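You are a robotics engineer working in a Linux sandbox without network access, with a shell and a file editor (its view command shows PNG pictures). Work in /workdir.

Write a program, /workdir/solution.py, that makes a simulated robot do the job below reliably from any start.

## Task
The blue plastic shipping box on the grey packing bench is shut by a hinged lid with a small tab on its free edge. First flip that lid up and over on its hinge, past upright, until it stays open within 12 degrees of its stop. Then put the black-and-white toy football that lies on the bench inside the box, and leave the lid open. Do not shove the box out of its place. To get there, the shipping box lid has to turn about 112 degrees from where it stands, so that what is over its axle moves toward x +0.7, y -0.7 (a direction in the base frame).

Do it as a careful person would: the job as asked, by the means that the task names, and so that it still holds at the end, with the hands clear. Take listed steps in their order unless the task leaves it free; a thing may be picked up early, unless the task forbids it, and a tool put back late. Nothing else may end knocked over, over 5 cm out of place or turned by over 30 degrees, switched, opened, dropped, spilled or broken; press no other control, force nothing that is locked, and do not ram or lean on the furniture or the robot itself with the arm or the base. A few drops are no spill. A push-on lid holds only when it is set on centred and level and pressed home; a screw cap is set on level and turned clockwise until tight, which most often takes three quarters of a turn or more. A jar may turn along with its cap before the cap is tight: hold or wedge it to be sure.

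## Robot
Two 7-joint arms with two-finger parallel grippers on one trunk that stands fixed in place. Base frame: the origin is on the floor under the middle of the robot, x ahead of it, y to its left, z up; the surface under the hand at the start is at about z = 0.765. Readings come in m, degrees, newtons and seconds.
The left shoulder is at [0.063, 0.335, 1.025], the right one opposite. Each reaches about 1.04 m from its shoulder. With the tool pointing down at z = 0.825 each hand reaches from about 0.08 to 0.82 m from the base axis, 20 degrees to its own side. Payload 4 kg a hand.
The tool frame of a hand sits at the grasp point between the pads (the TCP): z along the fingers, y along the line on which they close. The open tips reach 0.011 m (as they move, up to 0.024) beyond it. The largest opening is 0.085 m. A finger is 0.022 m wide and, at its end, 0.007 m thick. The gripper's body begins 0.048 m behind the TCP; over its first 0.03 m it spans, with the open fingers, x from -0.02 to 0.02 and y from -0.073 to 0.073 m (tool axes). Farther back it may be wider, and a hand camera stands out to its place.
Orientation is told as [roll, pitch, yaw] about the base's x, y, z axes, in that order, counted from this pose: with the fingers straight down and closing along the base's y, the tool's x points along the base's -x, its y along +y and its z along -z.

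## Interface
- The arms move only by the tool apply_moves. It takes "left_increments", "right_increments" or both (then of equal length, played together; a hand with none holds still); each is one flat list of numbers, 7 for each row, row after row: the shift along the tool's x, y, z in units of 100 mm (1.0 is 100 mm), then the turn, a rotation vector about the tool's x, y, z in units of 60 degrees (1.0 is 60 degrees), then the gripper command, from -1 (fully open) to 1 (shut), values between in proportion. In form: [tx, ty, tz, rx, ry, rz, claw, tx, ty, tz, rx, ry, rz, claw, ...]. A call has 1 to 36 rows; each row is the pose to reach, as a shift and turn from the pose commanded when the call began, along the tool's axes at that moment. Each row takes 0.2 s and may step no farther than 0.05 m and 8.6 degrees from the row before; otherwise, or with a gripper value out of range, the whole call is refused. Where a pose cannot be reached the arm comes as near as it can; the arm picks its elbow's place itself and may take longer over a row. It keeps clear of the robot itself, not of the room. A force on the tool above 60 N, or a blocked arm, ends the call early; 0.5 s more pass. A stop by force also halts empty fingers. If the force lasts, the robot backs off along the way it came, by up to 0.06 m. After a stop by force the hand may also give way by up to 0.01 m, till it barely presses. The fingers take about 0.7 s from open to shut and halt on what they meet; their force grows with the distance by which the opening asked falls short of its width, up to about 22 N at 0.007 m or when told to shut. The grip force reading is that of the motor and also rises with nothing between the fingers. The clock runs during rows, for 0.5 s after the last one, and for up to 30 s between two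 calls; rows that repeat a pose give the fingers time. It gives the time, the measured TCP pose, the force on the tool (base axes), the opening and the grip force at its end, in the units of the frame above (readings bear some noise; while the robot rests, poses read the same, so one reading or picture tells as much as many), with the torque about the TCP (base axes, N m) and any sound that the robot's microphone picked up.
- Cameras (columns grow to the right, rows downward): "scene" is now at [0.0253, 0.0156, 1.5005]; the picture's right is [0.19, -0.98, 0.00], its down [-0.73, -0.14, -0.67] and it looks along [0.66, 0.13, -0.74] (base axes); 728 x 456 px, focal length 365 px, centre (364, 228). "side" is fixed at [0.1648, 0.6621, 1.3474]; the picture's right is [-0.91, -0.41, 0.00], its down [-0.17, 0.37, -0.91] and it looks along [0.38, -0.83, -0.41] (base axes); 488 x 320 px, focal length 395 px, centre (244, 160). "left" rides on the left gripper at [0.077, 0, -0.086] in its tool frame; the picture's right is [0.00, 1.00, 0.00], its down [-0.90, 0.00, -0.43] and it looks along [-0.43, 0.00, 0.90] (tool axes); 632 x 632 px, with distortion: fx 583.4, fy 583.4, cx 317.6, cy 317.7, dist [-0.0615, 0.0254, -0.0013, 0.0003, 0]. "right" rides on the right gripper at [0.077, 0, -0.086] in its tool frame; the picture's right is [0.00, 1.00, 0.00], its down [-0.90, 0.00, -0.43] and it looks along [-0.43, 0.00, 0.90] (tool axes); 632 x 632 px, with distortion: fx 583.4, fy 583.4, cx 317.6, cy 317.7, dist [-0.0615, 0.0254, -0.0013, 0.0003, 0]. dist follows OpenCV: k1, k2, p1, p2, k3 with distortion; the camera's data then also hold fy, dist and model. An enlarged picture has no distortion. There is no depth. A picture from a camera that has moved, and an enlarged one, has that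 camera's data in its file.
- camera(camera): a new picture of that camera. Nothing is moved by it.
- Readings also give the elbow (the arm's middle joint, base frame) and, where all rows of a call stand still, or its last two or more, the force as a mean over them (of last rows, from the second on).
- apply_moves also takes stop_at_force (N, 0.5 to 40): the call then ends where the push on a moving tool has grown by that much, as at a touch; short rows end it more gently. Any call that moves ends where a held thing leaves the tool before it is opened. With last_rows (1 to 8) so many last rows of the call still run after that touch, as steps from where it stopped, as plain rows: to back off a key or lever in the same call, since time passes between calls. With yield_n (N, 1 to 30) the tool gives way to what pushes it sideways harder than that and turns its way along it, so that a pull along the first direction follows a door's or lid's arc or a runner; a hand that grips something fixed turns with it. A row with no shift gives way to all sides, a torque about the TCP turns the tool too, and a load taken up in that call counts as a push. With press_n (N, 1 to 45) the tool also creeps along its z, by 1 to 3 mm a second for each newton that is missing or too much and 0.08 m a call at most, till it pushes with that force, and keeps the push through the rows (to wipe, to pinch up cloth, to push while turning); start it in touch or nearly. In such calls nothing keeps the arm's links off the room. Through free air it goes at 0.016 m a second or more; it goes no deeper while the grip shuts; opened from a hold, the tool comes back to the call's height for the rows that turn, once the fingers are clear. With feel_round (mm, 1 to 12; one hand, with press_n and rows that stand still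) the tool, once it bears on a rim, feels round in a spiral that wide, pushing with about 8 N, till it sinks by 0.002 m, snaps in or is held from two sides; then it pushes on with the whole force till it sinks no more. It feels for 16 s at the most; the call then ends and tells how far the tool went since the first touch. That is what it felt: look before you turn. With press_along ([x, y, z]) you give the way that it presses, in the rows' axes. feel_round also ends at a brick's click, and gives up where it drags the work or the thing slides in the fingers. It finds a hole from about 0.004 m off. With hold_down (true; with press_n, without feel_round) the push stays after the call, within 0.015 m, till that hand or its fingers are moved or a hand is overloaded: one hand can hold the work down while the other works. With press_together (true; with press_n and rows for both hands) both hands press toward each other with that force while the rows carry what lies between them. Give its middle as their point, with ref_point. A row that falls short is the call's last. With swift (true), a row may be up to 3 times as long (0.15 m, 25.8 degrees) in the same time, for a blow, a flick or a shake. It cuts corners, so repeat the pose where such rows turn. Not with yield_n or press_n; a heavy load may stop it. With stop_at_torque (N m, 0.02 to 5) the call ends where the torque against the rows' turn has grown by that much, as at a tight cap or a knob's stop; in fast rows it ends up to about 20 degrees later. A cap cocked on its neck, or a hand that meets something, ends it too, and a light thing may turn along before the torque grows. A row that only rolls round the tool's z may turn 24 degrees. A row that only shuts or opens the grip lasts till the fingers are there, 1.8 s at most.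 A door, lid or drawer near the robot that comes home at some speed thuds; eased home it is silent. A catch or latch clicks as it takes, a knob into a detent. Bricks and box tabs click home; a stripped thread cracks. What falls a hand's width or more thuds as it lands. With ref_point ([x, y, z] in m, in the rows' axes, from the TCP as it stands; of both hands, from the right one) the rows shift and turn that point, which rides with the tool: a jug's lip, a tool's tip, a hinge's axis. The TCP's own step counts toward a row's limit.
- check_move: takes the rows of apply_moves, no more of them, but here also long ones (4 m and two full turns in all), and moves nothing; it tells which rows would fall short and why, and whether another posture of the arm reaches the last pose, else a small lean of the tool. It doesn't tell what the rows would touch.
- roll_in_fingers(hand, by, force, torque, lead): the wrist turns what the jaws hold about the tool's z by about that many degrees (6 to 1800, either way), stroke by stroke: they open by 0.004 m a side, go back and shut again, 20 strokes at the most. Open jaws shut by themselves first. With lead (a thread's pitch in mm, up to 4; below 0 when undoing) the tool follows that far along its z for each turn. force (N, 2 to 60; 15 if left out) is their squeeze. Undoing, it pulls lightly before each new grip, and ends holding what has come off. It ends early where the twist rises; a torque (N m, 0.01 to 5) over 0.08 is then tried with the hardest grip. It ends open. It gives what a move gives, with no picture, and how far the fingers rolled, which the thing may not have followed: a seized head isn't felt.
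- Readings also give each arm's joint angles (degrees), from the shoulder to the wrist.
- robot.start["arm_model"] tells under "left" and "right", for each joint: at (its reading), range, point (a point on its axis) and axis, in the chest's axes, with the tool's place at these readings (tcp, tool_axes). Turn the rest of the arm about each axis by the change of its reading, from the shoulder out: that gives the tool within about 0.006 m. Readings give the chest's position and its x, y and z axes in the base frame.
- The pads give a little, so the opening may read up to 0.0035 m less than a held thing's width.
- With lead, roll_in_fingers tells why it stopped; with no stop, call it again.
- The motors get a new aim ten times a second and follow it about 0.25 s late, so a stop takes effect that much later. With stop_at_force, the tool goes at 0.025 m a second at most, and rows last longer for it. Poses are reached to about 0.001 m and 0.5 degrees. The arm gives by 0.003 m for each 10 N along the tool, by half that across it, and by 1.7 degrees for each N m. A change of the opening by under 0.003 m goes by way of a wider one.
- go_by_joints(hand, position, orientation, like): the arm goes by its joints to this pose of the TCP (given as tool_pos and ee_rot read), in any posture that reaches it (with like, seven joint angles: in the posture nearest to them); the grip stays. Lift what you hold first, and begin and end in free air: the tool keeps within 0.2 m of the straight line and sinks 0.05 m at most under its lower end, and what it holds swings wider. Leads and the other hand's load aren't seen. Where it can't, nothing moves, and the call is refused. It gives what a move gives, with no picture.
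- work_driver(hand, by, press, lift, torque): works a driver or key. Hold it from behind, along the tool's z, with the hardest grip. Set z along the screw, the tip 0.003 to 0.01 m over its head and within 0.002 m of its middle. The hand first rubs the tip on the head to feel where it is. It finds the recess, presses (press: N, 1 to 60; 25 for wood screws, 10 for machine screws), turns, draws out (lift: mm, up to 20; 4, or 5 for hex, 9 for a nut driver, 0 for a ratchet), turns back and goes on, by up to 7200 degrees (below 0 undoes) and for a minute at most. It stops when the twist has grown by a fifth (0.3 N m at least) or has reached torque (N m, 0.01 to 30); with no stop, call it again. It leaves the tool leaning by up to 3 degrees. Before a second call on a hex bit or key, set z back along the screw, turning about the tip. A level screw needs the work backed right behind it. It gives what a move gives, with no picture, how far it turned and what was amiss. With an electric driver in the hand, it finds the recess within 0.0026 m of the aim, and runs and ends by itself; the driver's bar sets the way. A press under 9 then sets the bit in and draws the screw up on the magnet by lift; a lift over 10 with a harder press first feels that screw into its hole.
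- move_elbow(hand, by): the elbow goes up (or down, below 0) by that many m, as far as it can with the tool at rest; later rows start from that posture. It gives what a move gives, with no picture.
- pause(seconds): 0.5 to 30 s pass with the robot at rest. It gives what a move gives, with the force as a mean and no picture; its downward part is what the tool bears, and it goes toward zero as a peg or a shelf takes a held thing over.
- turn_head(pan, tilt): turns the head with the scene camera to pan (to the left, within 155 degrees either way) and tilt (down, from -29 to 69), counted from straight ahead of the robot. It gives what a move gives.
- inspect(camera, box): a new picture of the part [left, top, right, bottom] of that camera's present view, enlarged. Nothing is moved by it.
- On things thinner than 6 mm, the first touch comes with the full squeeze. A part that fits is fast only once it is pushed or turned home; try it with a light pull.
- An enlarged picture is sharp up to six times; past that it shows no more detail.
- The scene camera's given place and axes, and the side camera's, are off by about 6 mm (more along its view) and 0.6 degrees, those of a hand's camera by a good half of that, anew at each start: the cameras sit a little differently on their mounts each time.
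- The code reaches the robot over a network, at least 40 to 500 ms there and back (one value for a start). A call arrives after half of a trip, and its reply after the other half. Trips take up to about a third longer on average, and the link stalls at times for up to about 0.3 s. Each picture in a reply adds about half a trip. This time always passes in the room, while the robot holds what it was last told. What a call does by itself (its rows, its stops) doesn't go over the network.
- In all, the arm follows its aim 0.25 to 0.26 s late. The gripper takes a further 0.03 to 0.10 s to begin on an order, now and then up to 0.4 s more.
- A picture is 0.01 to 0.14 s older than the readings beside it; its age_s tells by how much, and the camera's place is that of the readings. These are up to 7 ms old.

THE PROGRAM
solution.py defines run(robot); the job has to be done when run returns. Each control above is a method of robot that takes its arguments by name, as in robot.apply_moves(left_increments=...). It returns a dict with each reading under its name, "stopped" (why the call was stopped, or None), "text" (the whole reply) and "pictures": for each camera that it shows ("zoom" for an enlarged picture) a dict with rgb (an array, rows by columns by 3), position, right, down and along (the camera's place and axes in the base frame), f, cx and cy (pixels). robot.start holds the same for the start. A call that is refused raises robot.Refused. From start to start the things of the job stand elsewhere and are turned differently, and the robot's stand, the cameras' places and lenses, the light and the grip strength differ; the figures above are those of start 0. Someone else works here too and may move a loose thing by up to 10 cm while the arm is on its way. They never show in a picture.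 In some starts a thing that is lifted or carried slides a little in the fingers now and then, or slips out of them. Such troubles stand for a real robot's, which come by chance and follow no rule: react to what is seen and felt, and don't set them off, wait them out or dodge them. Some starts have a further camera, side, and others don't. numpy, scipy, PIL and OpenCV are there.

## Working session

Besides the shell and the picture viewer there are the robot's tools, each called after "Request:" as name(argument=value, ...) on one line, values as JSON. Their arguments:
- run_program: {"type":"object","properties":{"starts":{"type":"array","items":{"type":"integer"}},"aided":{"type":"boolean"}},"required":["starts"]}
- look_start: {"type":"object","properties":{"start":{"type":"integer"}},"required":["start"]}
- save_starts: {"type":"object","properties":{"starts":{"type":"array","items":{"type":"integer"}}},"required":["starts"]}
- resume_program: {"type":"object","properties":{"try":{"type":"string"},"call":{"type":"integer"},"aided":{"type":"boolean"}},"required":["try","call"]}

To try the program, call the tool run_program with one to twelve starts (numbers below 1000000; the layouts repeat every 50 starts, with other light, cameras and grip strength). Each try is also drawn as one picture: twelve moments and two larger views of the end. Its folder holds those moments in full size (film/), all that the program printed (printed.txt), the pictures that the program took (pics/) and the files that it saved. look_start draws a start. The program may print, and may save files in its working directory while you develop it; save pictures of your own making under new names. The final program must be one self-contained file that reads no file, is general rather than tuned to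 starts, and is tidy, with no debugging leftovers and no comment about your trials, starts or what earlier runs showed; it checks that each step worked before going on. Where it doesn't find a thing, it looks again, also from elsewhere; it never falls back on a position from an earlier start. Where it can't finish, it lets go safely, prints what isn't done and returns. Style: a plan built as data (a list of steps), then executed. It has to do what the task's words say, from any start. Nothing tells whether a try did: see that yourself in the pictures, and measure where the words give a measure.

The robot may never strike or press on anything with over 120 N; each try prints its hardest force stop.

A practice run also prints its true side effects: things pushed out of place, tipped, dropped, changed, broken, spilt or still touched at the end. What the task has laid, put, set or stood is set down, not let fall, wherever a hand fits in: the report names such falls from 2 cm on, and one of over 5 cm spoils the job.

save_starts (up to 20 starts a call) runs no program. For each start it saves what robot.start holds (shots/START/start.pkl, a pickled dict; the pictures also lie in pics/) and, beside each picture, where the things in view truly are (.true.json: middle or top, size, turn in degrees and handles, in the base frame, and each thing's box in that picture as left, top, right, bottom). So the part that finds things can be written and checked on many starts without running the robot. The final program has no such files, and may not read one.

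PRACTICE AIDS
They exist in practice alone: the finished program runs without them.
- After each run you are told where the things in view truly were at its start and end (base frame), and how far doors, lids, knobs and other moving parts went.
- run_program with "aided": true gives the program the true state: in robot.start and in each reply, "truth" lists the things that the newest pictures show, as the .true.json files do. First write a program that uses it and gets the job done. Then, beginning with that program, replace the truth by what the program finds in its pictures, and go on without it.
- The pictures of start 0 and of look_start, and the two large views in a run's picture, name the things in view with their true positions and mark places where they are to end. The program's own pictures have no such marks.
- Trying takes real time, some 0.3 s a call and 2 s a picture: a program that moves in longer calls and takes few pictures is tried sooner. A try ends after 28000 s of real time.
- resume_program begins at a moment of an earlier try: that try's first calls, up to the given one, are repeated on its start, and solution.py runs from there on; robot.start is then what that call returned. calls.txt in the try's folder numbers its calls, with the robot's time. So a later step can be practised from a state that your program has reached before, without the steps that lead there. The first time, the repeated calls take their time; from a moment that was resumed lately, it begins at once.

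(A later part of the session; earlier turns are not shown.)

```bash
cd /workdir && cat dev/part2.py | head -420
```

```text
# ---------------------------------------------------------------- the hand's poses and the room it needs

def hand_axes(lean, yaw):
    """Fingers down, turned by yaw, then with the wrist leaning along a level vector of that many degrees."""
    return turn(np.cross(UP, lean), 1) @ turn(UP, yaw) @ FINGERS_DOWN


def lean_and_yaw(R):
    back = -R[:, 2]
    lean = level(heading(back)) * np.degrees(np.arccos(np.clip(back[2], -1, 1)))
    return lean, heading((turn(np.cross(UP, lean), -1) @ R @ FINGERS_DOWN)[:, 0])


def glide(start, goal, vias=(), swing=None, step=0.04):
    """Poses from start through the via points to goal, a row apart; swing is the change of yaw."""
    (lean, yaw), (end_lean, end_yaw) = lean_and_yaw(start.R), lean_and_yaw(goal.R)
    swing = wrap(end_yaw - yaw) if swing is None else swing
    points = np.array([start.p, *vias, goal.p])
    covered = np.append(0, np.cumsum(np.linalg.norm(np.diff(points, axis=0), axis=1) + 1e-9))
    count = int(max(covered[-1] / step, (np.linalg.norm(end_lean - lean) + abs(swing)) / 7.5)) + 1
    return [Pose(np.array([np.interp(f * covered[-1], covered, axis) for axis in points.T]),
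                 hand_axes(lean + f * (end_lean - lean), yaw + f * swing))
            for f in np.arange(1, count + 1) / count]


def hand_blocks(opening, with_ball=False):
    """One half of the hand as blocks (low and high corner, tool axes), from the fingertip back."""
    tip, inner = tip_reach(opening), opening / 2
    ball = [((-BALL_RADIUS, 0, -BALL_RADIUS), (BALL_RADIUS,) * 3)] if with_ball else []
    return np.array([*ball,
                     ((-PAD_HALF, inner, tip - PAD_LENGTH), (PAD_HALF, inner + PAD_THICK, tip)),
                     ((-0.010, inner, tip - 0.045), (0.010, inner + 0.014, tip - 0.008)),
                     ((-0.020, inner, -0.048), (0.020, inner + 0.015, tip - PAD_LENGTH)),
                     ((-0.014, inner, -0.048), (0.014, inner + 0.033, tip - 0.040)),
                     ((-0.020, 0, -0.095), (0.020, 0.062 + 0.14 * opening, -0.048)),
                     ((-0.036, 0, -0.170), (0.036, 0.036, -0.078)),
                     ((-0.054, 0, -0.122), (0.097, 0.018, -0.084)),
                     ((0, 0, -0.170), (0.080, 0.042, -0.140))])


def gap(pose, blocks, points):
    """The least distance between points and the blocks of a hand at this pose."""
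    local = pose.local(points)[:, None]
    local[..., 1] = np.abs(local[..., 1])
    outside = np.maximum(blocks[:, 0] - local, local - blocks[:, 1]).clip(min=0)
    return np.sqrt((outside ** 2).sum(axis=2).min())


def gap_to_line(start, end, points):
    line = end - start
    along = np.clip((points - start) @ line / (line @ line), 0, 1)[:, None]
    return np.linalg.norm(points - start - along * line, axis=1).min()


def lowest(pose, blocks):
    """The height of the lowest corner of a hand at this pose."""
    up = pose.R[2] * (1, -np.sign(pose.R[2, 1]), 1)
    return pose.p[2] + (blocks * up).min(axis=1).sum(axis=1).min()


def looking_at(point, distance, R):
    return Pose(point - R @ (CAMERA_AXIS * distance + CAMERA_PLACE), R)


SHUT_FINGERS = np.vstack([list(product(np.linspace(x0, x1, 5), np.linspace(-y1, y1, 7), np.linspace(z0, z1, 16)))
                          for (x0, _, z0), (x1, y1, z1) in hand_blocks(0)[:2]])


def pushing(box, lid, R, spot):
    """The hand with its shut fingers against the underside of the lid at this angle, their tips at a
    spot of it. Fingers that lean across the lid touch its edge instead."""
    frame = replace(box, lid=lid).lid_frame
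    pose = Pose(frame.world((*spot, 0)), R).back(tip_reach(0))
    x, y, z = frame.local(pose.world(SHUT_FINGERS)).T
    under_lid = y < np.where(np.abs(x) < TAB_HALF, TAB_END, LID_EDGE)
    return pose.moved((LID_UNDER - z[under_lid].max()) * frame.R[:, 2])


@dataclass(frozen=True)
class TabHold:
    """A way to raise the lid by its tab, up to the angle end. The hand tilts toward the box's front, by
    tilt at first and by last_tilt at last. With no skew, the fingers pinch both ends of the tab; leaning
    along the hinge by skew, they are shut and hook under one end."""
    tilt: float
    last_tilt: float
    skew: float
    end: float

    def pose(self, box, lid):
        progress = lid / self.end
        tilted = box.frame.R @ turn((1, 0, 0), -self.tilt - (self.last_tilt - self.tilt) * progress)
        camera_on_top = turn(UP, 90 if self.tilt > -25 else -90)
        R = tilted @ turn((0, 1, 0), self.skew) @ camera_on_top @ FINGERS_DOWN
        if self.skew:
            inward = np.interp(lid, (10, 70), (0, 0.011))
            spot = (np.sign(self.skew) * (TAB_HALF - 0.004 - inward), TAB_END - 0.001 - inward)
            return pushing(box, lid, R, spot).moved(-0.004 * UP * (1 - progress))
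        # Only the tab's last few millimetres lie between the pads, so that it pivots there easily.
        if self.tilt > 20:
            from_end, outward, depth = 0.005, 0.002, 0.0
        else:
            from_end, outward, depth = 0.003, np.interp(self.tilt, (-60, -45), (0.009, 0.0075)), 0.005
        pivot = replace(box, lid=lid).lid_frame.world((0, TAB_END - from_end, 0.001))
        return Pose(pivot + outward * tilted[:, 1], R).back(tip_reach(2 * TAB_HALF) - depth)

    def arc(self, box, count):
        return {lid: self.pose(box, lid) for lid in np.linspace(0, self.end, count)}

    @property
    def awkwardness(self):
        if self.skew:
            return self.last_tilt / 2 + abs(abs(self.skew) - 45) + 50 + LID_FLIPPED - self.end
        slips_off = 2 * max(0, self.last_tilt + 10) if self.tilt <= 20 else 0
        return (abs(self.tilt) + abs(self.last_tilt - self.tilt)) / 3 + slips_off + 2 * (self.end - LID_RAISED)


# A pinched tab drags the box once the lid is past upright, so a push does the rest where it can.
TAB_HOLDS = [TabHold(*hold) for hold in chain(
    product((-45, -35, -25, -20, -10, 0), (-45, -35, -25, -15, -10, -5, 0, 5), [0], [LID_RAISED]),
    product((30, 40, 50), (10, 20, 30, 40, 50), [0], [LID_RAISED]),
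    product((-60, -55), [-55], [0], [LID_FLIPPED]),
    product((15, 25, 35), (15, 25, 35, 50, 65), (-55, -45, -35, 35, 45, 55), (LID_RAISED, LID_FLIPPED)))]


# ---------------------------------------------------------------- an arm

class Failed(Exception):
    """A step did not work."""


class Arm:
    def __init__(self, robot, name):
        self.robot, self.name = robot, name
        self.side = 1 if name == "left" else -1
        self.shoulder = np.array([0.063, 0.335 * self.side, 1.025])
        self.rest = Pose(np.array([0.30, 0.66 * self.side, 1.12]), hand_axes(np.zeros(3), -126 * self.side))
        self.read(robot.start)
        self.aim, self.width = self.pose, FULL_OPENING  # as commanded
        self.mount_error, self.mount_contrast = np.zeros(3), 0.0
        self.way_out = []  # poses back to free air, the last one first

    def read(self, reply):
        tool_pos, ee_rot, self.opening, self.joints = (
            reply[f"{self.name}_{reading}"] for reading in ("tool_pos", "ee_rot", "opening", "joint angles"))
        self.pose = Pose(np.array(tool_pos), Rotation.from_euler("xyz", ee_rot, degrees=True).as_matrix() @ FINGERS_DOWN)

    @property
    def has_ball(self):
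        return self.width < 2 * BALL_RADIUS - 0.008 and abs(self.opening - 2 * BALL_RADIUS) < 0.007

    def wrist_and_elbow(self, pose):
        wrist = pose.back(WRIST_TO_TCP).p
        span = np.linalg.norm(wrist - self.shoulder)
        along = (wrist - self.shoulder) / span
        foot = min((UPPER_ARM ** 2 - FOREARM ** 2 + span ** 2) / (2 * span), UPPER_ARM)
        return wrist, self.shoulder + foot * along + np.sqrt(UPPER_ARM ** 2 - foot ** 2) * unit(UP - along * along[2])

    def reach_margin(self, pose):
        """How far within the arm's reach and its wrist's bend the pose lies, and how far forward the elbow."""
        wrist, elbow = self.wrist_and_elbow(pose)
        span = np.linalg.norm(wrist - self.shoulder)
        bend = np.degrees(np.arccos(np.clip(unit(wrist - elbow) @ pose.R[:, 2], -1, 1)))
        forward = (elbow - self.shoulder) @ level(heading(wrist - self.shoulder))
        return min(0.728 - span, span - 0.28, 0.003 * (116 - bend), 0.02 + 0.3 * forward)

    def roll_at(self, pose):
        """About where the last joint stands at this pose, and the change of yaw that leads there."""
        orbit = wrap(heading(pose.back(WRIST_TO_TCP).p - self.shoulder)
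                     - heading(self.aim.back(WRIST_TO_TCP).p - self.shoulder))
        swing = lean_and_yaw(pose.R)[1] - lean_and_yaw(self.aim.R)[1]
        roll = wrap(self.joints[6] + self.side * (orbit - swing))
        return roll, orbit - self.side * (roll - self.joints[6])

    def orientations(self, point, leans, asides=(0,), roll_step=30):
        """The hand leaning toward the shoulder, or aside of that, and rolled in steps from where its
        camera is on the side away from the shoulder."""
        inward = heading(self.shoulder - point)
        for lean, aside, roll in product(leans, asides, range(-150, 151, roll_step)):
            if lean or not aside:
                yield lean, roll, hand_axes(lean * level(inward + aside), inward + roll)

    def clearance(self, pose, blocks, points):
        """The least distance from the points to the hand's blocks, the wrist and the forearm."""
        wrist, elbow = self.wrist_and_elbow(pose)
        return min(gap(pose, blocks, points),
                   *(gap_to_line(wrist, end, points) - LINK_RADIUS for end in (pose.back(0.15).p, elbow)))

    def rows(self, poses):
        rows = [[*self.aim.local(pose.p) / 0.1,
                 *Rotation.from_matrix(self.aim.R.T @ pose.R).as_rotvec(degrees=True) / 60,
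                 1 - 2 * self.width / FULL_OPENING] for pose in poses]
        return {f"{self.name}_increments": np.ravel(rows).tolist()}

    def can_follow(self, route, work):
        samples = route[::-(len(route) // 28 + 1)][::-1] + work
        return f"{self.name} hand would fall short" not in self.robot.check_move(**self.rows(samples))

    def is_at(self, pose):
        """Whether the hand is at this pose, or gets there once it has settled."""
        if np.linalg.norm(self.pose.p - pose.p) > 0.008:
            self.read(self.robot.pause(seconds=1.0))
        return np.linalg.norm(self.pose.p - pose.p) <= 0.008

    def follow(self, poses, **stops):
        """Move through the poses; tell whether the hand came to the last one with nothing stopping it."""
        for first in range(0, len(poses), 36):
            part = poses[first:first + 36]
            reply = self.robot.apply_moves(**self.rows(part), **stops)
            self.read(reply)
            if reply["stopped"] or not self.is_at(part[-1]):
                self.aim = self.pose
                return False
            self.aim = part[-1]
        return True

    def feel_way_to(self, goal):
        if not self.follow(glide(self.aim, goal, step=0.01), stop_at_force=TOUCH_FORCE):
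            raise Failed("the hand met something on its way")

    def grip(self, width):
        if width != self.width:
            self.width = width
            self.follow([self.aim] * 4)

    def back_out(self):
        while self.way_out:
            self.follow(glide(self.aim, self.way_out.pop(), step=0.02))

    def settle_at_rest(self):
        """Take the resting pose by the joints, with the elbow up and every joint far from its limits."""
        orientation = Rotation.from_matrix(self.rest.R @ FINGERS_DOWN).as_euler("xyz", degrees=True)
        self.read(self.robot.go_by_joints(hand=self.name, position=self.rest.p.tolist(), orientation=orientation.tolist(),
                                          like=[-54, 12, 0, 77, 0, 91, 0]))
        self.aim = self.pose

    def look(self):
        self.read(self.robot.pause(seconds=0.5))
        view = View(self.robot.camera(camera=self.name)["pictures"][self.name], self.pose, self.opening)
        if self.mount_contrast < 0.65 and self.opening > FULL_OPENING - 0.002:
            error, contrast = measure_mount_error(view)
            if contrast > max(self.mount_contrast, 0.5):
                self.mount_error, self.mount_contrast = error, contrast
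        return view.correct(self.mount_error, hand_blocks(self.opening, self.has_ball)[:-4])


@dataclass
class Option:
    """One way to do something: its poses, of which the first is in free air, and what goes with them."""
    cost: float
    arm: Arm
    poses: list
    is_safe: Callable = lambda: True
    detail: object = None


# ---------------------------------------------------------------- the job

class Job:
    def __init__(self, robot):
        self.robot = robot
        self.arms = [Arm(robot, "left"), Arm(robot, "right")]
        self.arm = self.arms[0]  # the one at work
        self.box = self.ball = None  # as last seen
        self.lid_angles = (0,)  # near which the lid may stand
        self.hold = None  # of the tab
        self.ways_in = {}  # of each arm into the box
        self.spot = None  # the hand's pose for setting the ball down
        self.ball_was_set = False

    # ---- getting about

    def has_way(self, arm, start, goal, opening, room):
        """Whether the arm keeps this much room from the box all the way from start to goal."""
        blocks = hand_blocks(opening)
        return not self.box or all(arm.clearance(pose, blocks, self.box.surface) > room
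                                   for pose in [goal] + glide(goal, start, step=0.02))

    def route(self, arm, goal):
        """The shortest of some ways through free air to the goal, or None."""
        blocks, ends = hand_blocks(arm.opening, arm.has_ball), (arm.aim, goal)
        box = self.box.surface if self.box else np.zeros((1, 3))
        room = min(0.035, *(0.8 * arm.clearance(end, blocks, box) for end in ends))
        floor = min(CLUTTER_TOP, *(lowest(end, blocks) - 0.005 for end in ends))
        slack = min(0.0, *(arm.reach_margin(end) - 0.01 for end in ends))
        shifts = [r * level(h) + z * UP for r, z in ((0.1, 0), (0.2, 0), (0.3, 0), (0.1, 0.1), (0.1, 0.2))
                  for h in range(0, 360, 45)] + [z * UP for z in (0.06, 0.12, 0.2)]
        detours = [[]] + [vias for d in shifts for vias in ([arm.aim.p + d], [goal.p + d], [arm.aim.p + d, goal.p + d])]

        def effort(vias):
            return np.linalg.norm(np.diff([arm.aim.p, *vias, goal.p], axis=0) * (1, 1, 2), axis=1).sum()

        for vias in sorted(detours, key=effort):
            poses = glide(arm.aim, goal, vias, arm.roll_at(goal)[1], step=0.025 if arm.has_ball else 0.04)
            if all(arm.reach_margin(pose) > slack and lowest(pose, blocks) > floor
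                   and arm.clearance(pose, blocks, box) >= room for pose in poses):
                return poses
        return None

    def ranked(self, options):
        """The options that are within reach and safe, best first."""
        def cost(option):
            margin = min(map(option.arm.reach_margin, option.poses))
            if margin < 0:
                return np.inf
            roll, swing = option.arm.roll_at(option.poses[0])
            return (option.cost + 1500 * max(0, 0.04 - margin) + 2 * max(0, abs(roll) - 135) + abs(swing) / 20
                    + 10 * (option.arm is not self.arm))

        costs = sorted(((cost(option), option) for option in options), key=lambda pair: pair[0])
        return (option for cost, option in costs if cost < np.inf and option.is_safe())

    def go(self, options, purpose):
        """Bring a hand to the first pose of the best option that its arm can follow to the end."""
        for option in islice(self.ranked(options), 25):
            arm = option.arm
            if arm is not self.arm:
                self.park(self.arm)
                self.arm = arm
            route = self.route(arm, option.poses[0])
            if route and arm.can_follow(route, option.poses[1:]):
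                if not arm.follow(route):
                    raise Failed(f"the hand was stopped on its way to {purpose}")
                return option
        raise Failed(f"no arm can get to {purpose}")

    def park(self, arm):
        if np.linalg.norm(arm.pose.p - arm.rest.p) > 0.02:
            route = self.box and self.route(arm, arm.rest)
            if route:
                arm.follow(route)
            arm.settle_at_rest()

    def park_both(self):
        for arm in self.arms:
            self.park(arm)

    def look_down_on(self, point, distance, hindrance):
        """A hand camera's picture of a point from well above it. The hindrance rates the camera's place."""
        def options():
            for arm in self.arms:
                for _, _, R in arm.orientations(point, (0, 15, 30, 45, 60), (0, -45, 45)):
                    pose = looking_at(point, distance, R)
                    slant = np.degrees(np.arccos(-R[2] @ CAMERA_AXIS))
                    yield Option(abs(slant - 12) + hindrance(pose.world(CAMERA_PLACE), point), arm, [pose],
                                 partial(self.has_way, arm, pose, pose, FULL_OPENING, 0.04))

        return self.go(options(), "a place to look from").arm.look()

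    def box_in_the_way(self, camera, point):
        return 4000 * max(0, 0.04 - gap_to_line(point, camera, self.box.surface)) if self.box else 0

    def lid_seen_edge_on(self, camera, _):
        """At a grazing angle the lid mirrors the bench and loses its colour."""
        return 200 * max(0, 0.45 - abs(unit(self.box.lid_frame.local(camera))[2]))

    def survey(self):
        """Pictures of the bench: from the head, turned several ways, and then from the hands."""
        self.park_both()
        for pan, tilt in ((0, 52), (25, 45), (-25, 45)):
            self.robot.turn_head(pan=pan, tilt=tilt)
            yield View(self.robot.camera(camera="scene")["pictures"]["scene"])
        places = [np.array([x, y, BENCH_Z]) for y, x in product((0.4, 0.0, -0.4), (0.42, 0.74))]
        if self.box:
            places = [self.box.frame.world((0, y, 0)) for y in (-0.22, 0.0)] + places
        for place in places:
            with suppress(Failed):
                yield self.look_down_on(place, 0.46, self.box_in_the_way)

    # ---- the lid

    def find_box(self):
        for view in self.survey():
            box = search_box(view, self.lid_angles)
            if box:
                self.box, self.ball = box, find_ball(view, BENCH_AREA, BENCH_Z + BALL_RADIUS)
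                return
        raise Failed("the box is not to be seen")

    def measure_box(self):
        middle = self.box.frame.world((0, -0.02, 0.13) if self.box.lid else (0, 0, BOX_HEIGHT))
        box = search_box(self.look_down_on(middle, 0.40, self.lid_seen_edge_on), self.lid_angles, self.box)
        if not box:
            raise Failed("the box is not where it was")
        self.box = box

    def take_tab(self):
        def is_safe(arm, hold):
            behind_fingers = hand_blocks(0 if hold.skew else 2 * TAB_HALF)[2:]
            return all(arm.clearance(pose, behind_fingers, replace(self.box, lid=lid).surface) > 0.004
                       for lid, pose in hold.arc(self.box, 6).items())

        def options():
            for arm, hold in product(self.arms, TAB_HOLDS):
                arc = list(hold.arc(self.box, 5).values())
                yield Option(hold.awkwardness, arm, [arc[0].back(0.10)] + arc, partial(is_safe, arm, hold), hold)

        self.hold = hold = self.go(options(), "the tab").detail
        arm, views = self.arm, []
        arm.way_out = [arm.aim]
        for stand_off, tolerance in ((0.04, 0.015), (0.0, 0.005), (None, 0.005)):
            view = arm.look().mark_blue(self.box)
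            box = fit_box([view], self.box)
            if mismatch(view, box) > 0.02 or np.linalg.norm(hold.pose(box, 0).p - hold.pose(self.box, 0).p) > tolerance:
                raise Failed("the box has been moved")
            views.append(view)
            self.box = fit_box(views, box, reaches=(0.004, 0.004))
            if stand_off is not None:
                arm.grip(0.0 if hold.skew else FULL_OPENING)
                arm.feel_way_to(hold.pose(self.box, 0).back(stand_off))
        if not hold.skew:
            arm.grip(2 * TAB_HALF + 0.006)
            arm.grip(TAB_OPENING)

    def has_tab(self):
        return bool(self.hold.skew) or self.arm.opening > TAB_OPENING + 0.001

    def raise_lid(self):
        arm, self.lid_angles = self.arm, (0, 80, 105)
```

```bash
cd /workdir && cat dev/part2.py | tail -n +421; cat dev/dbg.py
```

```text
        arc = list(self.hold.arc(self.box, 36).values())
        if not arm.follow(arc, stop_at_force=3 * TOUCH_FORCE):
            reached = np.argmin([np.linalg.norm(pose.p - arm.pose.p) for pose in arc])
            arm.way_out += arc[:reached:3] if self.has_tab() else []
            raise Failed("the lid did not come along")
        self.box = replace(self.box, lid=self.hold.end)
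        clear = arc[-4] if self.hold.skew else arc[-1]
        arm.way_out = [clear.moved(0.05 * UP), clear]
        self.let_go()

    def lid_stands(self):
        return self.box.lid > LID_STANDS

    def push_lid(self):
        box = self.box
        angles = np.linspace(min(box.lid, 100) - 12, LID_FLIPPED, 16)

        def is_safe(arm, poses):
            return (self.has_way(arm, *poses[:2], 0, 0.012)
                    and arm.clearance(poses[2], hand_blocks(0)[2:], replace(box, lid=LID_FLIPPED).surface) > 0.006)

        def options():
            normal = replace(box, lid=LID_STOP).lid_frame.R[:, 2]
            for arm, spot in product(self.arms, ((0, LID_EDGE), (-0.065, 0.138), (0.065, 0.138))):
                for lean, _, R in arm.orientations(box.lid_frame.p, (0, 15, 30, 45, 60, 70), (0, -40, 40)):
                    first, last = (pushing(box, lid, R, spot) for lid in angles[[0, -1]])
                    poses = [first.moved(0.07 * UP), first, last]
                    cost = lean / 2 + 10 * bool(spot[0]) + 40 * (R[:, 2] @ normal < 0.2)
                    yield Option(cost, arm, poses, partial(is_safe, arm, poses), (R, spot))

        option = self.go(options(), "the raised lid")
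        arm = self.arm
        arm.grip(0.0)
        arm.way_out = option.poses[:1]
        arm.feel_way_to(option.poses[1])
        arm.way_out = option.poses[:2]
        arm.follow([pushing(box, lid, *option.detail) for lid in angles], stop_at_force=TOUCH_FORCE)
        self.box = replace(box, lid=LID_FLIPPED)
        self.let_go()

    def lid_is_open(self):
        return self.box.lid > LID_OPEN

    # ---- the ball

    def ball_near(self, view, point, spread, least=BALL_MATCH):
        area = [(value - spread, value + spread) for value in point[:2]]
        return find_ball(view, area, BENCH_Z + BALL_RADIUS + WALL * self.box.holds(point), least)

    def locate_ball(self):
        sightings = (find_ball(view, BENCH_AREA, BENCH_Z + BALL_RADIUS) for view in self.survey())
        for guess in chain([self.ball], sightings):
            if guess is not None:
                self.ball = self.ball_near(self.look_down_on(guess, 0.36, self.box_in_the_way), guess, 0.17)
                if self.ball is not None:
                    return
        raise Failed("the football is not to be seen")

    def ball_is_set_inside(self):
        return self.ball_was_set and self.box.holds(self.ball)

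    def ways_down(self, arm, spots, floor, height=0.0):
        """Ways to bring the ball to this height over a floor, or a little higher if a finger would meet that."""
        for spot, cost in spots:
            for lean, _, R in arm.orientations(spot, (0, 10, 20, 25, 30, 35, 45), (0, -40, 40), 15):
                pose = Pose(np.append(spot[:2], floor + BALL_RADIUS), R).back(0.002)
                fall = max(height, floor + 0.002 - lowest(pose, hand_blocks(2 * BALL_RADIUS)))
                across = abs(R[:, 1] @ self.box.frame.R[:, 1])
                for rise in (UP, R[:, 2] / R[2, 2]) if fall <= max(height, 0.015) else ():
                    poses = [pose.moved(fall * UP + (0.105 - fall) * rise), pose.moved(fall * UP)]
                    yield Option(cost + lean / 2 + 3000 * fall + 20 * across, arm, poses,
                                 partial(self.has_way, arm, *poses, RELEASE_OPENING, 0.010))

    def plan_placing(self):
        """Each arm's best ways into the box: down to its floor or, if no hand gets there, nearly."""
        spots = [(self.box.frame.world((x, y, 0)), 200 * abs(x)) for x, y in product((0, -0.03, 0.03), (0.01, 0.03))]
        for height in (0.0, 0.017, 0.042):
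            self.ways_in = {arm: list(islice(self.ranked(self.ways_down(arm, spots, BENCH_Z + WALL, height)), 12))
                            for arm in self.arms}
            if any(self.ways_in.values()):
                return
        raise Failed("no arm reaches into the box")

    def ways_onto_bench(self, arm):
        """Down where the ball came from or, better, nearer to the box, where the other arm gets at it."""
        spots = [(self.ball + share * (self.box.frame.p - self.ball), -300 * share) for share in (0, 0.2, 0.4, 0.6)]
        return self.ways_down(arm, [spots[0]] + [spot for spot in spots[1:] if self.box.distance(spot[0]) > 0.22], BENCH_Z)

    def grasp_ball(self):
        def options():
            for arm in self.arms:
                detour = 0 if self.ways_in[arm] else 200
                for lean, roll, R in arm.orientations(self.ball, (0, 10, 20, 30, 45), range(-90, 91, 30), 15):
                    pose = Pose(self.ball, R).back(0.002)
                    poses = [pose.back(0.125 / -R[2, 2]), pose]
                    if lowest(pose, hand_blocks(2 * BALL_RADIUS)) > self.ball[2] - BALL_RADIUS + 0.004:
                        yield Option(abs(lean - 20) / 2 + abs(roll) / 4 + detour, arm, poses,
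                                     partial(self.has_way, arm, *poses, BALL_OPENING, 0.012))

        arm = self.go(options(), "the football").arm
        arm.way_out, self.ball_was_set = [arm.aim], False
        for stand_off, tolerance in ((0.055, 0.02), (0.0, 0.01), (None, 0.01)):
            ball = self.ball_near(arm.look(), self.ball, 0.03, CLOSE_BALL_MATCH)
            if ball is None or np.linalg.norm(ball - self.ball) > tolerance:
                raise Failed("the football has been moved")
            self.ball = ball
            if stand_off is not None:
                arm.grip(BALL_OPENING)
                arm.feel_way_to(Pose(ball, arm.aim.R).back(stand_off + 0.002))
        arm.grip(2 * BALL_RADIUS - 0.010)

    def has_ball(self):
        return self.arm.has_ball

    def carry_ball(self):
        arm = self.arm
        arm.back_out()
        if arm.has_ball:
            self.spot = self.go(self.ways_in[arm] or self.ways_onto_bench(arm), "a place for the football").poses[-1]
            if self.box.holds(self.spot.p) and mismatch(arm.look().mark_blue(self.box), self.box) > 0.04:
                raise Failed("the box has been moved")

    def set_ball_down(self):
        arm = self.arm
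        arm.way_out = [arm.aim]
        if arm.follow(glide(arm.aim, self.spot.moved(0.005 * UP), step=0.01), stop_at_force=TOUCH_FORCE):
            arm.follow(glide(arm.aim, self.spot.moved(-0.005 * UP), step=0.001), stop_at_force=3.0)
        if not arm.has_ball or arm.pose.p[2] > self.spot.p[2] + 0.015:
            raise Failed("the football did not come down to rest in the fingers")
        self.ball, self.ball_was_set = arm.pose.p, True
        arm.grip(RELEASE_OPENING)
        self.let_go()

    # ---- letting go

    def let_go(self):
        """Loosen the fingers from the tab or a resting ball, and take the hand back to free air."""
        if self.arm.width:
            self.arm.grip(max(self.arm.width, RELEASE_OPENING + 0.003))
        self.arm.back_out()
        self.arm.grip(FULL_OPENING)

    def recover(self):
        """Ease down whatever the hand still holds, and get clear."""
        arm = self.arm
        if arm.has_ball:
            arm.back_out()
            self.spot = self.go(self.ways_onto_bench(arm), "a place for the football").poses[-1]
            self.set_ball_down()
        while len(arm.way_out) > 1:
            arm.follow(glide(arm.aim, arm.way_out.pop(), step=0.02))
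        self.let_go()


@dataclass(frozen=True)
class Step:
    name: str
    do: Callable
    worked: Callable = lambda job: True  # beyond the checks within do, which raise Failed
    else_from: str = "measure the box"
    needless: Callable = lambda job: False


PLAN = [
    Step("find the box", Job.find_box, else_from="find the box"),
    Step("measure the box", Job.measure_box, else_from="find the box"),
    Step("take hold of the tab", Job.take_tab, Job.has_tab, needless=Job.lid_stands),
    Step("raise the lid", Job.raise_lid, needless=Job.lid_stands),
    Step("see the lid stand", Job.measure_box, Job.lid_stands, needless=Job.lid_is_open),
    Step("push the lid to its stop", Job.push_lid, needless=Job.lid_is_open),
    Step("see the lid stay open", Job.measure_box, Job.lid_is_open),
    Step("find a way into the box", Job.plan_placing),
    Step("find the football", Job.locate_ball, else_from="find the football"),
    Step("grasp the football", Job.grasp_ball, Job.has_ball, "find the football", Job.ball_is_set_inside),
    Step("carry the football to the box", Job.carry_ball, Job.has_ball, needless=Job.ball_is_set_inside),
    Step("set the football down", Job.set_ball_down, needless=Job.ball_is_set_inside),
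    Step("see the lid still open", Job.measure_box, Job.lid_is_open),
    Step("see the football lie inside", Job.locate_ball, Job.ball_is_set_inside, "find the football"),
    Step("take the hands away", Job.park_both, else_from="take the hands away"),
]


def run(robot):
    job, failures, names, index = Job(robot), Counter(), [step.name for step in PLAN], 0
    while index < len(PLAN):
        step = PLAN[index]
        try:
            if not step.needless(job):
                step.do(job)
                if not step.worked(job):
                    raise Failed("the check after it failed")
            index += 1
        except (Failed, robot.Refused) as reason:
            print(f"Could not {step.name}: {reason}.")
            failures[step.name] += 1
            try:
                job.recover()
            except (Failed, robot.Refused) as reason:
                print(f"Could not get clear: {reason}.")
            if failures[step.name] >= TRIES:
                print("Not done: " + ", ".join(names[index:]) + ".")
                return
            index = names.index(step.else_from)
    print("Done: the lid is open and the football lies in the box.")


# ---- development logging
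import time as _time, builtins as _b
_log=open('log.txt','w')
def _p(*a): _b.print(*a,file=_log,flush=True)
def print(*a): _p(*a); _b.print(*a)
def _fmt(b): return None if b is None else f"Box({b.x:.4f},{b.y:.4f},{wrap(b.yaw):.1f},lid {b.lid:.1f})"
_state={'truth':None,'t':0}
def _true():
    T=_state['truth']
    if not T: return ''
    s=''
    if 'shipping box' in T and 'shipping box lid' in T:
        c=T['shipping box']['centre']; l=T['shipping box lid']; d=np.subtract(c,l['pivot'])
        s+=f" TRUE box({c[0]:.3f},{c[1]:.3f},{wrap(heading(np.cross(l['axis'],UP))-90)%180:.1f},lid {l['now']})"
    if 'toy football' in T: s+=f" ball {T['toy football']['centre']}"
    return s
class _Spy:
    def __init__(s,r): s._r=r; s.start=r.start; s.Refused=r.Refused; s.n=0
    def __getattr__(s,name):
        f=getattr(s._r,name)
        def g(**kw):
            r=f(**kw); s.n+=1
            for h in ('left','right'):
                if h+'_opening' in r: _state[h]=r[h+'_opening']
            _state['t']=r.get('time_s',_state['t'])
            if r.get('truth'):
                t=r['truth']; _state['truth']={x['name']:x for x in (t if isinstance(t,list) else t['things'])}
            if name=='check_move':
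                k=[x for x in r if 'fall short' in x]
                if k: _p('    check_move:',str(r[k[0]])[:160])
            if name=='go_by_joints': _p(f"    #{s.n} t={r['time_s']} joints {kw['hand']} -> {r[kw['hand']+'_tool_pos']} J {r[kw['hand']+'_joint angles']} {r['stopped']}")
            if name=='apply_moves':
                h='left' if 'left_increments' in kw else 'right'
                _p(f"    #{s.n} t={r['time_s']} {h} {len(kw[h+'_increments'])//7} rows -> {np.round(r[h+'_tool_pos'],4).tolist()} rpy {r[h+'_ee_rot']} open {r[h+'_opening']} grip {r[h+'_grip_force']} F {r[h+'_wrist_force']} J {np.round(r[h+'_joint angles']).astype(int).tolist()}", ('\n      STOP '+str(r['stopped'])) if r['stopped'] else '', ('SOUND '+r['text'][r['text'].find('sound'):][:80]) if 'sound' in r['text'] else '')
            if name=='camera':
                import pickle
                pickle.dump({**r,'opening':_state.get(kw['camera'],0.085)},open(f'cam{s.n:03d}.pkl','wb')); _p(f"    #{s.n} camera {kw['camera']}"+_true())
            return r
        return g
def _wrap_step(st):
    def do(job):
        _p(f"== {st.name} t={_state['t']}"); t=_time.process_time()
        try: st.do(job)
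        finally: _p(f"   box {_fmt(job.box)} ball {None if job.ball is None else np.round(job.ball,4)} cpu {_time.process_time()-t:.1f}")
    return replace(st,do=do)
PLAN=[_wrap_step(s) for s in PLAN]
_go=Job.go
def _go2(self,options,purpose):
    o=_go(self,options,purpose)
    l,y=lean_and_yaw(o.poses[0].R)
    _p(f"    went to {purpose}: {o.arm.name} cost {o.cost:.0f} lean {np.linalg.norm(l):.0f} margin {min(map(o.arm.reach_margin,o.poses)):.3f}",o.detail if isinstance(o.detail,TabHold) else '')
    return o
Job.go=_go2
def mismatch(view,box,_m=mismatch):
    m=_m(view,box); _p(f"    fit {_fmt(box)} mismatch {m:.4f}"); return m
_run=run
def run(robot): _run(_Spy(robot))
```

Request:
run_program(starts=[17,18,19,20,21,22,23,24,25,26,28,29], aided=true)

```text
start 17: the program ran to its end; ended at 249 s after 155 calls; force stops 0; side effects: none; picture: runs/019_start17/film.png
truly, at the start (base frame, m): shipping box lid middle [0.643, 0.166, 0.853], turned to -0.0 degrees (shut 0.0, open 112.0); toy football middle [0.653, -0.353, 0.792], turned 134.0 degrees; shipping box middle [0.641, 0.164, 0.807], turned 143.0 degrees
truly, at the end (base frame, m): shipping box lid middle [0.598, -0.003, 0.929], turned to 109.1 degrees (shut 0.0, open 112.0); toy football middle [0.653, -0.353, 0.792], turned 134.0 degrees; shipping box middle [0.661, 0.084, 0.807], turned 144.0 degrees; start button middle [0.89, -0.338, 0.829], slid to -0.0 (shut 0.0, open 0.005); stop button middle [0.89, -0.4, 0.829], slid to -0.0 (shut 0.0, open 0.005); jog button middle [0.89, -0.462, 0.829], slid to -0.0 (shut 0.0, open 0.005); main switch middle [0.97, -0.346, 0.832], turned to 90.0 degrees (shut 0.0, open 90.0); reset button middle [0.89, -0.524, 0.829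], slid to -0.0 (shut 0.0, open 0.005); lane selector middle [0.97, -0.44, 0.832], turned to -60.0 degrees (shut -60.0, open 60.0)
truly, parts that move: shipping box lid turns from 0 (shut) to 112 (open) degrees: -0 at the start, -0 to 109.1 on the way, 109.1 at the end; start button slides from 0 (shut) to 5 (open) mm: -0 at the start, -0 to -0 on the way, -0 at the end; stop button slides from 0 (shut) to 5 (open) mm: -0 at the start, -0 to -0 on the way, -0 at the end; jog button slides from 0 (shut) to 5 (open) mm: -0 at the start, -0 to -0 on the way, -0 at the end; main switch turns from 0 (shut) to 90 (open) degrees: 90 at the start, 90 to 90 on the way, 90 at the end; reset button slides from 0 (shut) to 5 (open) mm: -0 at the start, -0 to -0 on the way, -0 at the end; lane selector turns from -60 (shut) to 60 (open) degrees: -60 at the start, -60 to -60 on the way, -60 at the end; emergency stop knob slides from 0 (shut) to 13 (open) mm: 0 at the start, 0 to 0 on the way, 0 at the end
Could not take hold of the tab: the box has been moved.
Could not grasp the football: the football has been moved.
Could not grasp the football: the football has been moved.
Could not grasp the football: the football has been moved.
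Could not grasp the football: the football has been moved.
Could not grasp the football: the football has been moved.
Could not grasp the football: the football has been moved.
Not done: grasp the football, carry the football to the box, set the football down, see the lid still open, see the football lie inside, take the hands away.

start 18: the program ran to its end; ended at 160 s after 78 calls; force stops 0; side effects: none; picture: runs/019_start18/film.png
truly, at the start (base frame, m): shipping box lid middle [0.545, 0.415, 0.853], turned to -0.0 degrees (shut 0.0, open 112.0); toy football middle [0.69, -0.005, 0.792], turned 173.0 degrees; shipping box middle [0.543, 0.418, 0.807], turned 32.0 degrees
truly, at the end (base frame, m): shipping box lid middle [0.483, 0.513, 0.927], turned to 112.0 degrees (shut 0.0, open 112.0); toy football middle [0.559, 0.394, 0.796], turned 150.0 degrees; shipping box middle [0.542, 0.419, 0.807], turned 32.0 degrees
truly, parts that move: shipping box lid turns from 0 (shut) to 112 (open) degrees: -0 at the start, -0 to 112 on the way, 112 at the end; start button slides from 0 (shut) to 5 (open) mm: -0 at the start, -0 to -0 on the way, -0 at the end; stop button slides from 0 (shut) to 5 (open) mm: -0 at the start, -0 to -0 on the way, -0 at the end; main switch turns from 0 (shut) to 90 (open) degrees: 90 at the start, 90 to 90 on the way, 90 at the end; jog button slides from 0 (shut) to 5 (open) mm: -0 at the start, -0 to -0 on the way, -0 at the end; lane selector turns from -60 (shut) to 60 (open) degrees: -60 at the start, -60 to -60 on the way, -60 at the end; reset button slides from 0 (shut) to 5 (open) mm: -0 at the start, -0 to -0 on the way, -0 at the end
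Done: the lid is open and the football lies in the box.

start 19: the program ran to its end; ended at 173 s after 78 calls; force stops 0; side effects: none; picture: runs/019_start19/film.png
truly, at the start (base frame, m): shipping box lid middle [0.644, 0.104, 0.853], turned to -0.0 degrees (shut 0.0, open 112.0); toy football middle [0.505, -0.091, 0.792], turned -136.0 degrees; shipping box middle [0.643, 0.107, 0.807], turned 30.0 degrees
truly, at the end (base frame, m): shipping box lid middle [0.583, 0.206, 0.927], turned to 112.0 degrees (shut 0.0, open 112.0); toy football middle [0.652, 0.079, 0.796], turned -145.0 degrees; shipping box middle [0.639, 0.11, 0.807], turned 30.0 degrees
truly, parts that move: shipping box lid turns from 0 (shut) to 112 (open) degrees: -0 at the start, -0 to 112 on the way, 112 at the end; start button slides from 0 (shut) to 5 (open) mm: -0 at the start, -0 to -0 on the way, -0 at the end; stop button slides from 0 (shut) to 5 (open) mm: -0 at the start, -0 to -0 on the way, -0 at the end; main switch turns from 0 (shut) to 90 (open) degrees: 90 at the start, 90 to 90 on the way, 90 at the end
Done: the lid is open and the football lies in the box.

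start 20: the program ran to its end; ended at 158 s after 78 calls; force stops 0; side effects: none; picture: runs/019_start20/film.png
truly, at the start (base frame, m): shipping box lid middle [0.655, 0.075, 0.853], turned to -0.0 degrees (shut 0.0, open 112.0); toy football middle [0.478, 0.175, 0.792], turned 89.0 degrees; shipping box middle [0.652, 0.074, 0.807], turned 119.0 degrees
truly, at the end (base frame, m): shipping box lid middle [0.548, 0.015, 0.927], turned to 112.0 degrees (shut 0.0, open 112.0); toy football middle [0.668, 0.083, 0.796], turned 132.0 degrees; shipping box middle [0.645, 0.07, 0.807], turned 119.0 degrees; biscuit box middle [0.62, 0.678, 0.82], turned -84.0 degrees
truly, parts that move: shipping box lid turns from 0 (shut) to 112 (open) degrees: -0 at the start, -0 to 112 on the way, 112 at the end; start button slides from 0 (shut) to 5 (open) mm: -0 at the start, -0 to -0 on the way, -0 at the end
Done: the lid is open and the football lies in the box.

start 21: the program ran to its end; ended at 148 s after 79 calls; force stops 0; side effects: none; picture: runs/019_start21/film.png
truly, at the start (base frame, m): shipping box lid middle [0.75, 0.239, 0.853], turned to -0.0 degrees (shut 0.0, open 112.0); toy football middle [0.747, -0.203, 0.792], turned 8.0 degrees; shipping box middle [0.747, 0.24, 0.807], turned 66.0 degrees
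truly, at the end (base frame, m): shipping box lid middle [0.645, 0.288, 0.927], turned to 112.0 degrees (shut 0.0, open 112.0); toy football middle [0.775, 0.233, 0.796], turned 30.0 degrees; shipping box middle [0.747, 0.242, 0.807], turned 66.0 degrees
truly, parts that move: shipping box lid turns from 0 (shut) to 112 (open) degrees: -0 at the start, -0 to 112 on the way, 112 at the end; start button slides from 0 (shut) to 5 (open) mm: -0 at the start, -0 to -0 on the way, -0 at the end; stop button slides from 0 (shut) to 5 (open) mm: -0 at the start, -0 to -0 on the way, -0 at the end; main switch turns from 0 (shut) to 90 (open) degrees: 90 at the start, 90 to 90 on the way, 90 at the end; jog button slides from 0 (shut) to 5 (open) mm: -0 at the start, -0 to -0 on the way, -0 at the end; lane selector turns from -60 (shut) to 60 (open) degrees: -60 at the start, -60 to -60 on the way, -60 at the end; reset button slides from 0 (shut) to 5 (open) mm: -0 at the start, -0 to -0 on the way, -0 at the end; direction selector turns from -45 (shut) to 45 (open) degrees: 45 at the start, 45 to 45 on the way, 45 at the end
Done: the lid is open and the football lies in the box.

start 22: the program ran to its end; ended at 190 s after 90 calls; force stops 0; side effects: none; picture: runs/019_start22/film.png
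truly, at the start (base frame, m): shipping box lid middle [0.456, 0.041, 0.853], turned to -0.0 degrees (shut 0.0, open 112.0); toy football middle [0.522, -0.287, 0.792], turned -94.0 degrees; shipping box middle [0.458, 0.039, 0.807], turned -137.0 degrees
truly, at the end (base frame, m): shipping box lid middle [0.609, 0.003, 0.929], turned to 108.8 degrees (shut 0.0, open 112.0); toy football middle [0.513, 0.105, 0.796], turned -84.0 degrees; shipping box middle [0.535, 0.08, 0.807], turned -136.0 degrees
truly, parts that move: shipping box lid turns from 0 (shut) to 112 (open) degrees: -0 at the start, -0 to 108.8 on the way, 108.8 at the end; start button slides from 0 (shut) to 5 (open) mm: -0 at the start, -0 to -0 on the way, -0 at the end; stop button slides from 0 (shut) to 5 (open) mm: -0 at the start, -0 to -0 on the way, -0 at the end; jog button slides from 0 (shut) to 5 (open) mm: -0 at the start, -0 to -0 on the way, -0 at the end; reset button slides from 0 (shut) to 5 (open) mm: -0 at the start, -0 to -0 on the way, -0 at the end; main switch turns from 0 (shut) to 90 (open) degrees: 90 at the start, 90 to 90 on the way, 90 at the end; lane selector turns from -60 (shut) to 60 (open) degrees: -60 at the start, -60 to -60 on the way, -60 at the end; emergency stop knob slides from 0 (shut) to 13 (open) mm: 0 at the start, 0 to 0 on the way, 0 at the end
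Could not take hold of the tab: the box has been moved.
Done: the lid is open and the football lies in the box.

start 23: the program ran to its end; ended at 159 s after 78 calls; force stops 0; side effects: none; picture: runs/019_start23/film.png
truly, at the start (base frame, m): shipping box lid middle [0.571, 0.174, 0.853], turned to -0.0 degrees (shut 0.0, open 112.0); toy football middle [0.428, -0.162, 0.792], turned -173.0 degrees; shipping box middle [0.573, 0.176, 0.807], turned -47.0 degrees
truly, at the end (base frame, m): shipping box lid middle [0.653, 0.251, 0.929], turned to 109.7 degrees (shut 0.0, open 112.0); toy football middle [0.562, 0.165, 0.796], turned 104.0 degrees; shipping box middle [0.574, 0.177, 0.807], turned -47.0 degrees; biscuit box middle [0.497, 0.59, 0.82], turned -84.0 degrees
truly, parts that move: shipping box lid turns from 0 (shut) to 112 (open) degrees: -0 at the start, -0 to 109.7 on the way, 109.7 at the end; start button slides from 0 (shut) to 5 (open) mm: -0 at the start, -0 to -0 on the way, -0 at the end; stop button slides from 0 (shut) to 5 (open) mm: -0 at the start, -0 to -0 on the way, -0 at the end; jog button slides from 0 (shut) to 5 (open) mm: -0 at the start, -0 to -0 on the way, -0 at the end
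Done: the lid is open and the football lies in the box.

start 24: the program ran to its end; ended at 156 s after 80 calls; force stops 0; side effects: none; picture: runs/019_start24/film.png
truly, at the start (base frame, m): shipping box lid middle [0.603, -0.069, 0.853], turned to -0.0 degrees (shut 0.0, open 112.0); toy football middle [0.558, -0.355, 0.792], turned -160.0 degrees; shipping box middle [0.606, -0.069, 0.807], turned -101.0 degrees
truly, at the end (base frame, m): shipping box lid middle [0.715, -0.09, 0.927], turned to 112.0 degrees (shut 0.0, open 112.0); toy football middle [0.58, -0.065, 0.796], turned -159.0 degrees; shipping box middle [0.606, -0.069, 0.807], turned -101.0 degrees
truly, parts that move: shipping box lid turns from 0 (shut) to 112 (open) degrees: -0 at the start, -0 to 112 on the way, 112 at the end; start button slides from 0 (shut) to 5 (open) mm: -0 at the start, -0 to -0 on the way, -0 at the end; stop button slides from 0 (shut) to 5 (open) mm: -0 at the start, -0 to -0 on the way, -0 at the end; main switch turns from 0 (shut) to 90 (open) degrees: 90 at the start, 90 to 90 on the way, 90 at the end; jog button slides from 0 (shut) to 5 (open) mm: -0 at the start, -0 to -0 on the way, -0 at the end; lane selector turns from -60 (shut) to 60 (open) degrees: -60 at the start, -60 to -60 on the way, -60 at the end; reset button slides from 0 (shut) to 5 (open) mm: -0 at the start, -0 to -0 on the way, -0 at the end; emergency stop knob slides from 0 (shut) to 13 (open) mm: 0 at the start, 0 to 0 on the way, 0 at the end
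Done: the lid is open and the football lies in the box.

start 25: the program ran to its end; ended at 149 s after 78 calls; force stops 0; side effects: none; picture: runs/019_start25/film.png
truly, at the start (base frame, m): shipping box lid middle [0.574, 0.064, 0.853], turned to -0.0 degrees (shut 0.0, open 112.0); toy football middle [0.694, -0.131, 0.792], turned -142.0 degrees; shipping box middle [0.575, 0.067, 0.807], turned -19.0 degrees
truly, at the end (base frame, m): shipping box lid middle [0.611, 0.172, 0.927], turned to 112.0 degrees (shut 0.0, open 112.0); toy football middle [0.567, 0.038, 0.796], turned 151.0 degrees; shipping box middle [0.574, 0.067, 0.807], turned -19.0 degrees
truly, parts that move: shipping box lid turns from 0 (shut) to 112 (open) degrees: -0 at the start, -0 to 112 on the way, 112 at the end; start button slides from 0 (shut) to 5 (open) mm: -0 at the start, -0 to -0 on the way, -0 at the end; stop button slides from 0 (shut) to 5 (open) mm: -0 at the start, -0 to -0 on the way, -0 at the end; main switch turns from 0 (shut) to 90 (open) degrees: 90 at the start, 90 to 90 on the way, 90 at the end; jog button slides from 0 (shut) to 5 (open) mm: -0 at the start, -0 to -0 on the way, -0 at the end; lane selector turns from -60 (shut) to 60 (open) degrees: -60 at the start, -60 to -60 on the way, -60 at the end; reset button slides from 0 (shut) to 5 (open) mm: -0 at the start, -0 to -0 on the way, -0 at the end
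Done: the lid is open and the football lies in the box.

start 26: the program ran to its end; ended at 174 s after 93 calls; force stops 0; side effects: none; picture: runs/019_start26/film.png
truly, at the start (base frame, m): shipping box lid middle [0.521, 0.341, 0.853], turned to -0.0 degrees (shut 0.0, open 112.0); toy football middle [0.513, -0.024, 0.792], turned 43.0 degrees; shipping box middle [0.522, 0.344, 0.807], turned -20.0 degrees
truly, at the end (base frame, m): shipping box lid middle [0.571, 0.512, 0.927], turned to 112.0 degrees (shut 0.0, open 112.0); toy football middle [0.523, 0.4, 0.796], turned -29.0 degrees; shipping box middle [0.528, 0.41, 0.807], turned -22.0 degrees
truly, parts that move: shipping box lid turns from 0 (shut) to 112 (open) degrees: -0 at the start, -0 to 112 on the way, 112 at the end; start button slides from 0 (shut) to 5 (open) mm: -0 at the start, -0 to -0 on the way, -0 at the end
Could not take hold of the tab: the box has been moved.
Done: the lid is open and the football lies in the box.

start 28: the program ran to its end; ended at 149 s after 78 calls; force stops 0; side effects: none; picture: runs/019_start28/film.png
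truly, at the start (base frame, m): shipping box lid middle [0.504, 0.307, 0.853], turned to -0.0 degrees (shut 0.0, open 112.0); toy football middle [0.687, -0.051, 0.792], turned -70.0 degrees; shipping box middle [0.502, 0.305, 0.807], turned 139.0 degrees
truly, at the end (base frame, m): shipping box lid middle [0.428, 0.219, 0.927], turned to 112.0 degrees (shut 0.0, open 112.0); toy football middle [0.523, 0.326, 0.796], turned 4.0 degrees; shipping box middle [0.501, 0.302, 0.807], turned 139.0 degrees
truly, parts that move: shipping box lid turns from 0 (shut) to 112 (open) degrees: -0 at the start, -0 to 112 on the way, 112 at the end; start button slides from 0 (shut) to 5 (open) mm: -0 at the start, -0 to -0 on the way, -0 at the end; stop button slides from 0 (shut) to 5 (open) mm: -0 at the start, -0 to -0 on the way, -0 at the end; main switch turns from 0 (shut) to 90 (open) degrees: 90 at the start, 90 to 90 on the way, 90 at the end; jog button slides from 0 (shut) to 5 (open) mm: -0 at the start, -0 to -0 on the way, -0 at the end; lane selector turns from -60 (shut) to 60 (open) degrees: -60 at the start, -60 to -60 on the way, -60 at the end
Done: the lid is open and the football lies in the box.

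start 29: the program ran to its end; ended at 145 s after 78 calls; force stops 0; side effects: none; picture: runs/019_start29/film.png
truly, at the start (base frame, m): shipping box lid middle [0.649, 0.318, 0.853], turned to -0.0 degrees (shut 0.0, open 112.0); toy football middle [0.713, 0.085, 0.792], turned 89.0 degrees; shipping box middle [0.647, 0.32, 0.807], turned 41.0 degrees
truly, at the end (base frame, m): shipping box lid middle [0.569, 0.409, 0.927], turned to 112.0 degrees (shut 0.0, open 112.0); toy football middle [0.662, 0.299, 0.796], turned 61.0 degrees; shipping box middle [0.641, 0.325, 0.807], turned 41.0 degrees
truly, parts that move: shipping box lid turns from 0 (shut) to 112 (open) degrees: -0 at the start, -0 to 112 on the way, 112 at the end; start button slides from 0 (shut) to 5 (open) mm: -0 at the start, -0 to -0 on the way, -0 at the end; main switch turns from 0 (shut) to 90 (open) degrees: 90 at the start, 90 to 90 on the way, 90 at the end; stop button slides from 0 (shut) to 5 (open) mm: -0 at the start, -0 to -0 on the way, -0 at the end
Done: the lid is open and the football lies in the box.
```

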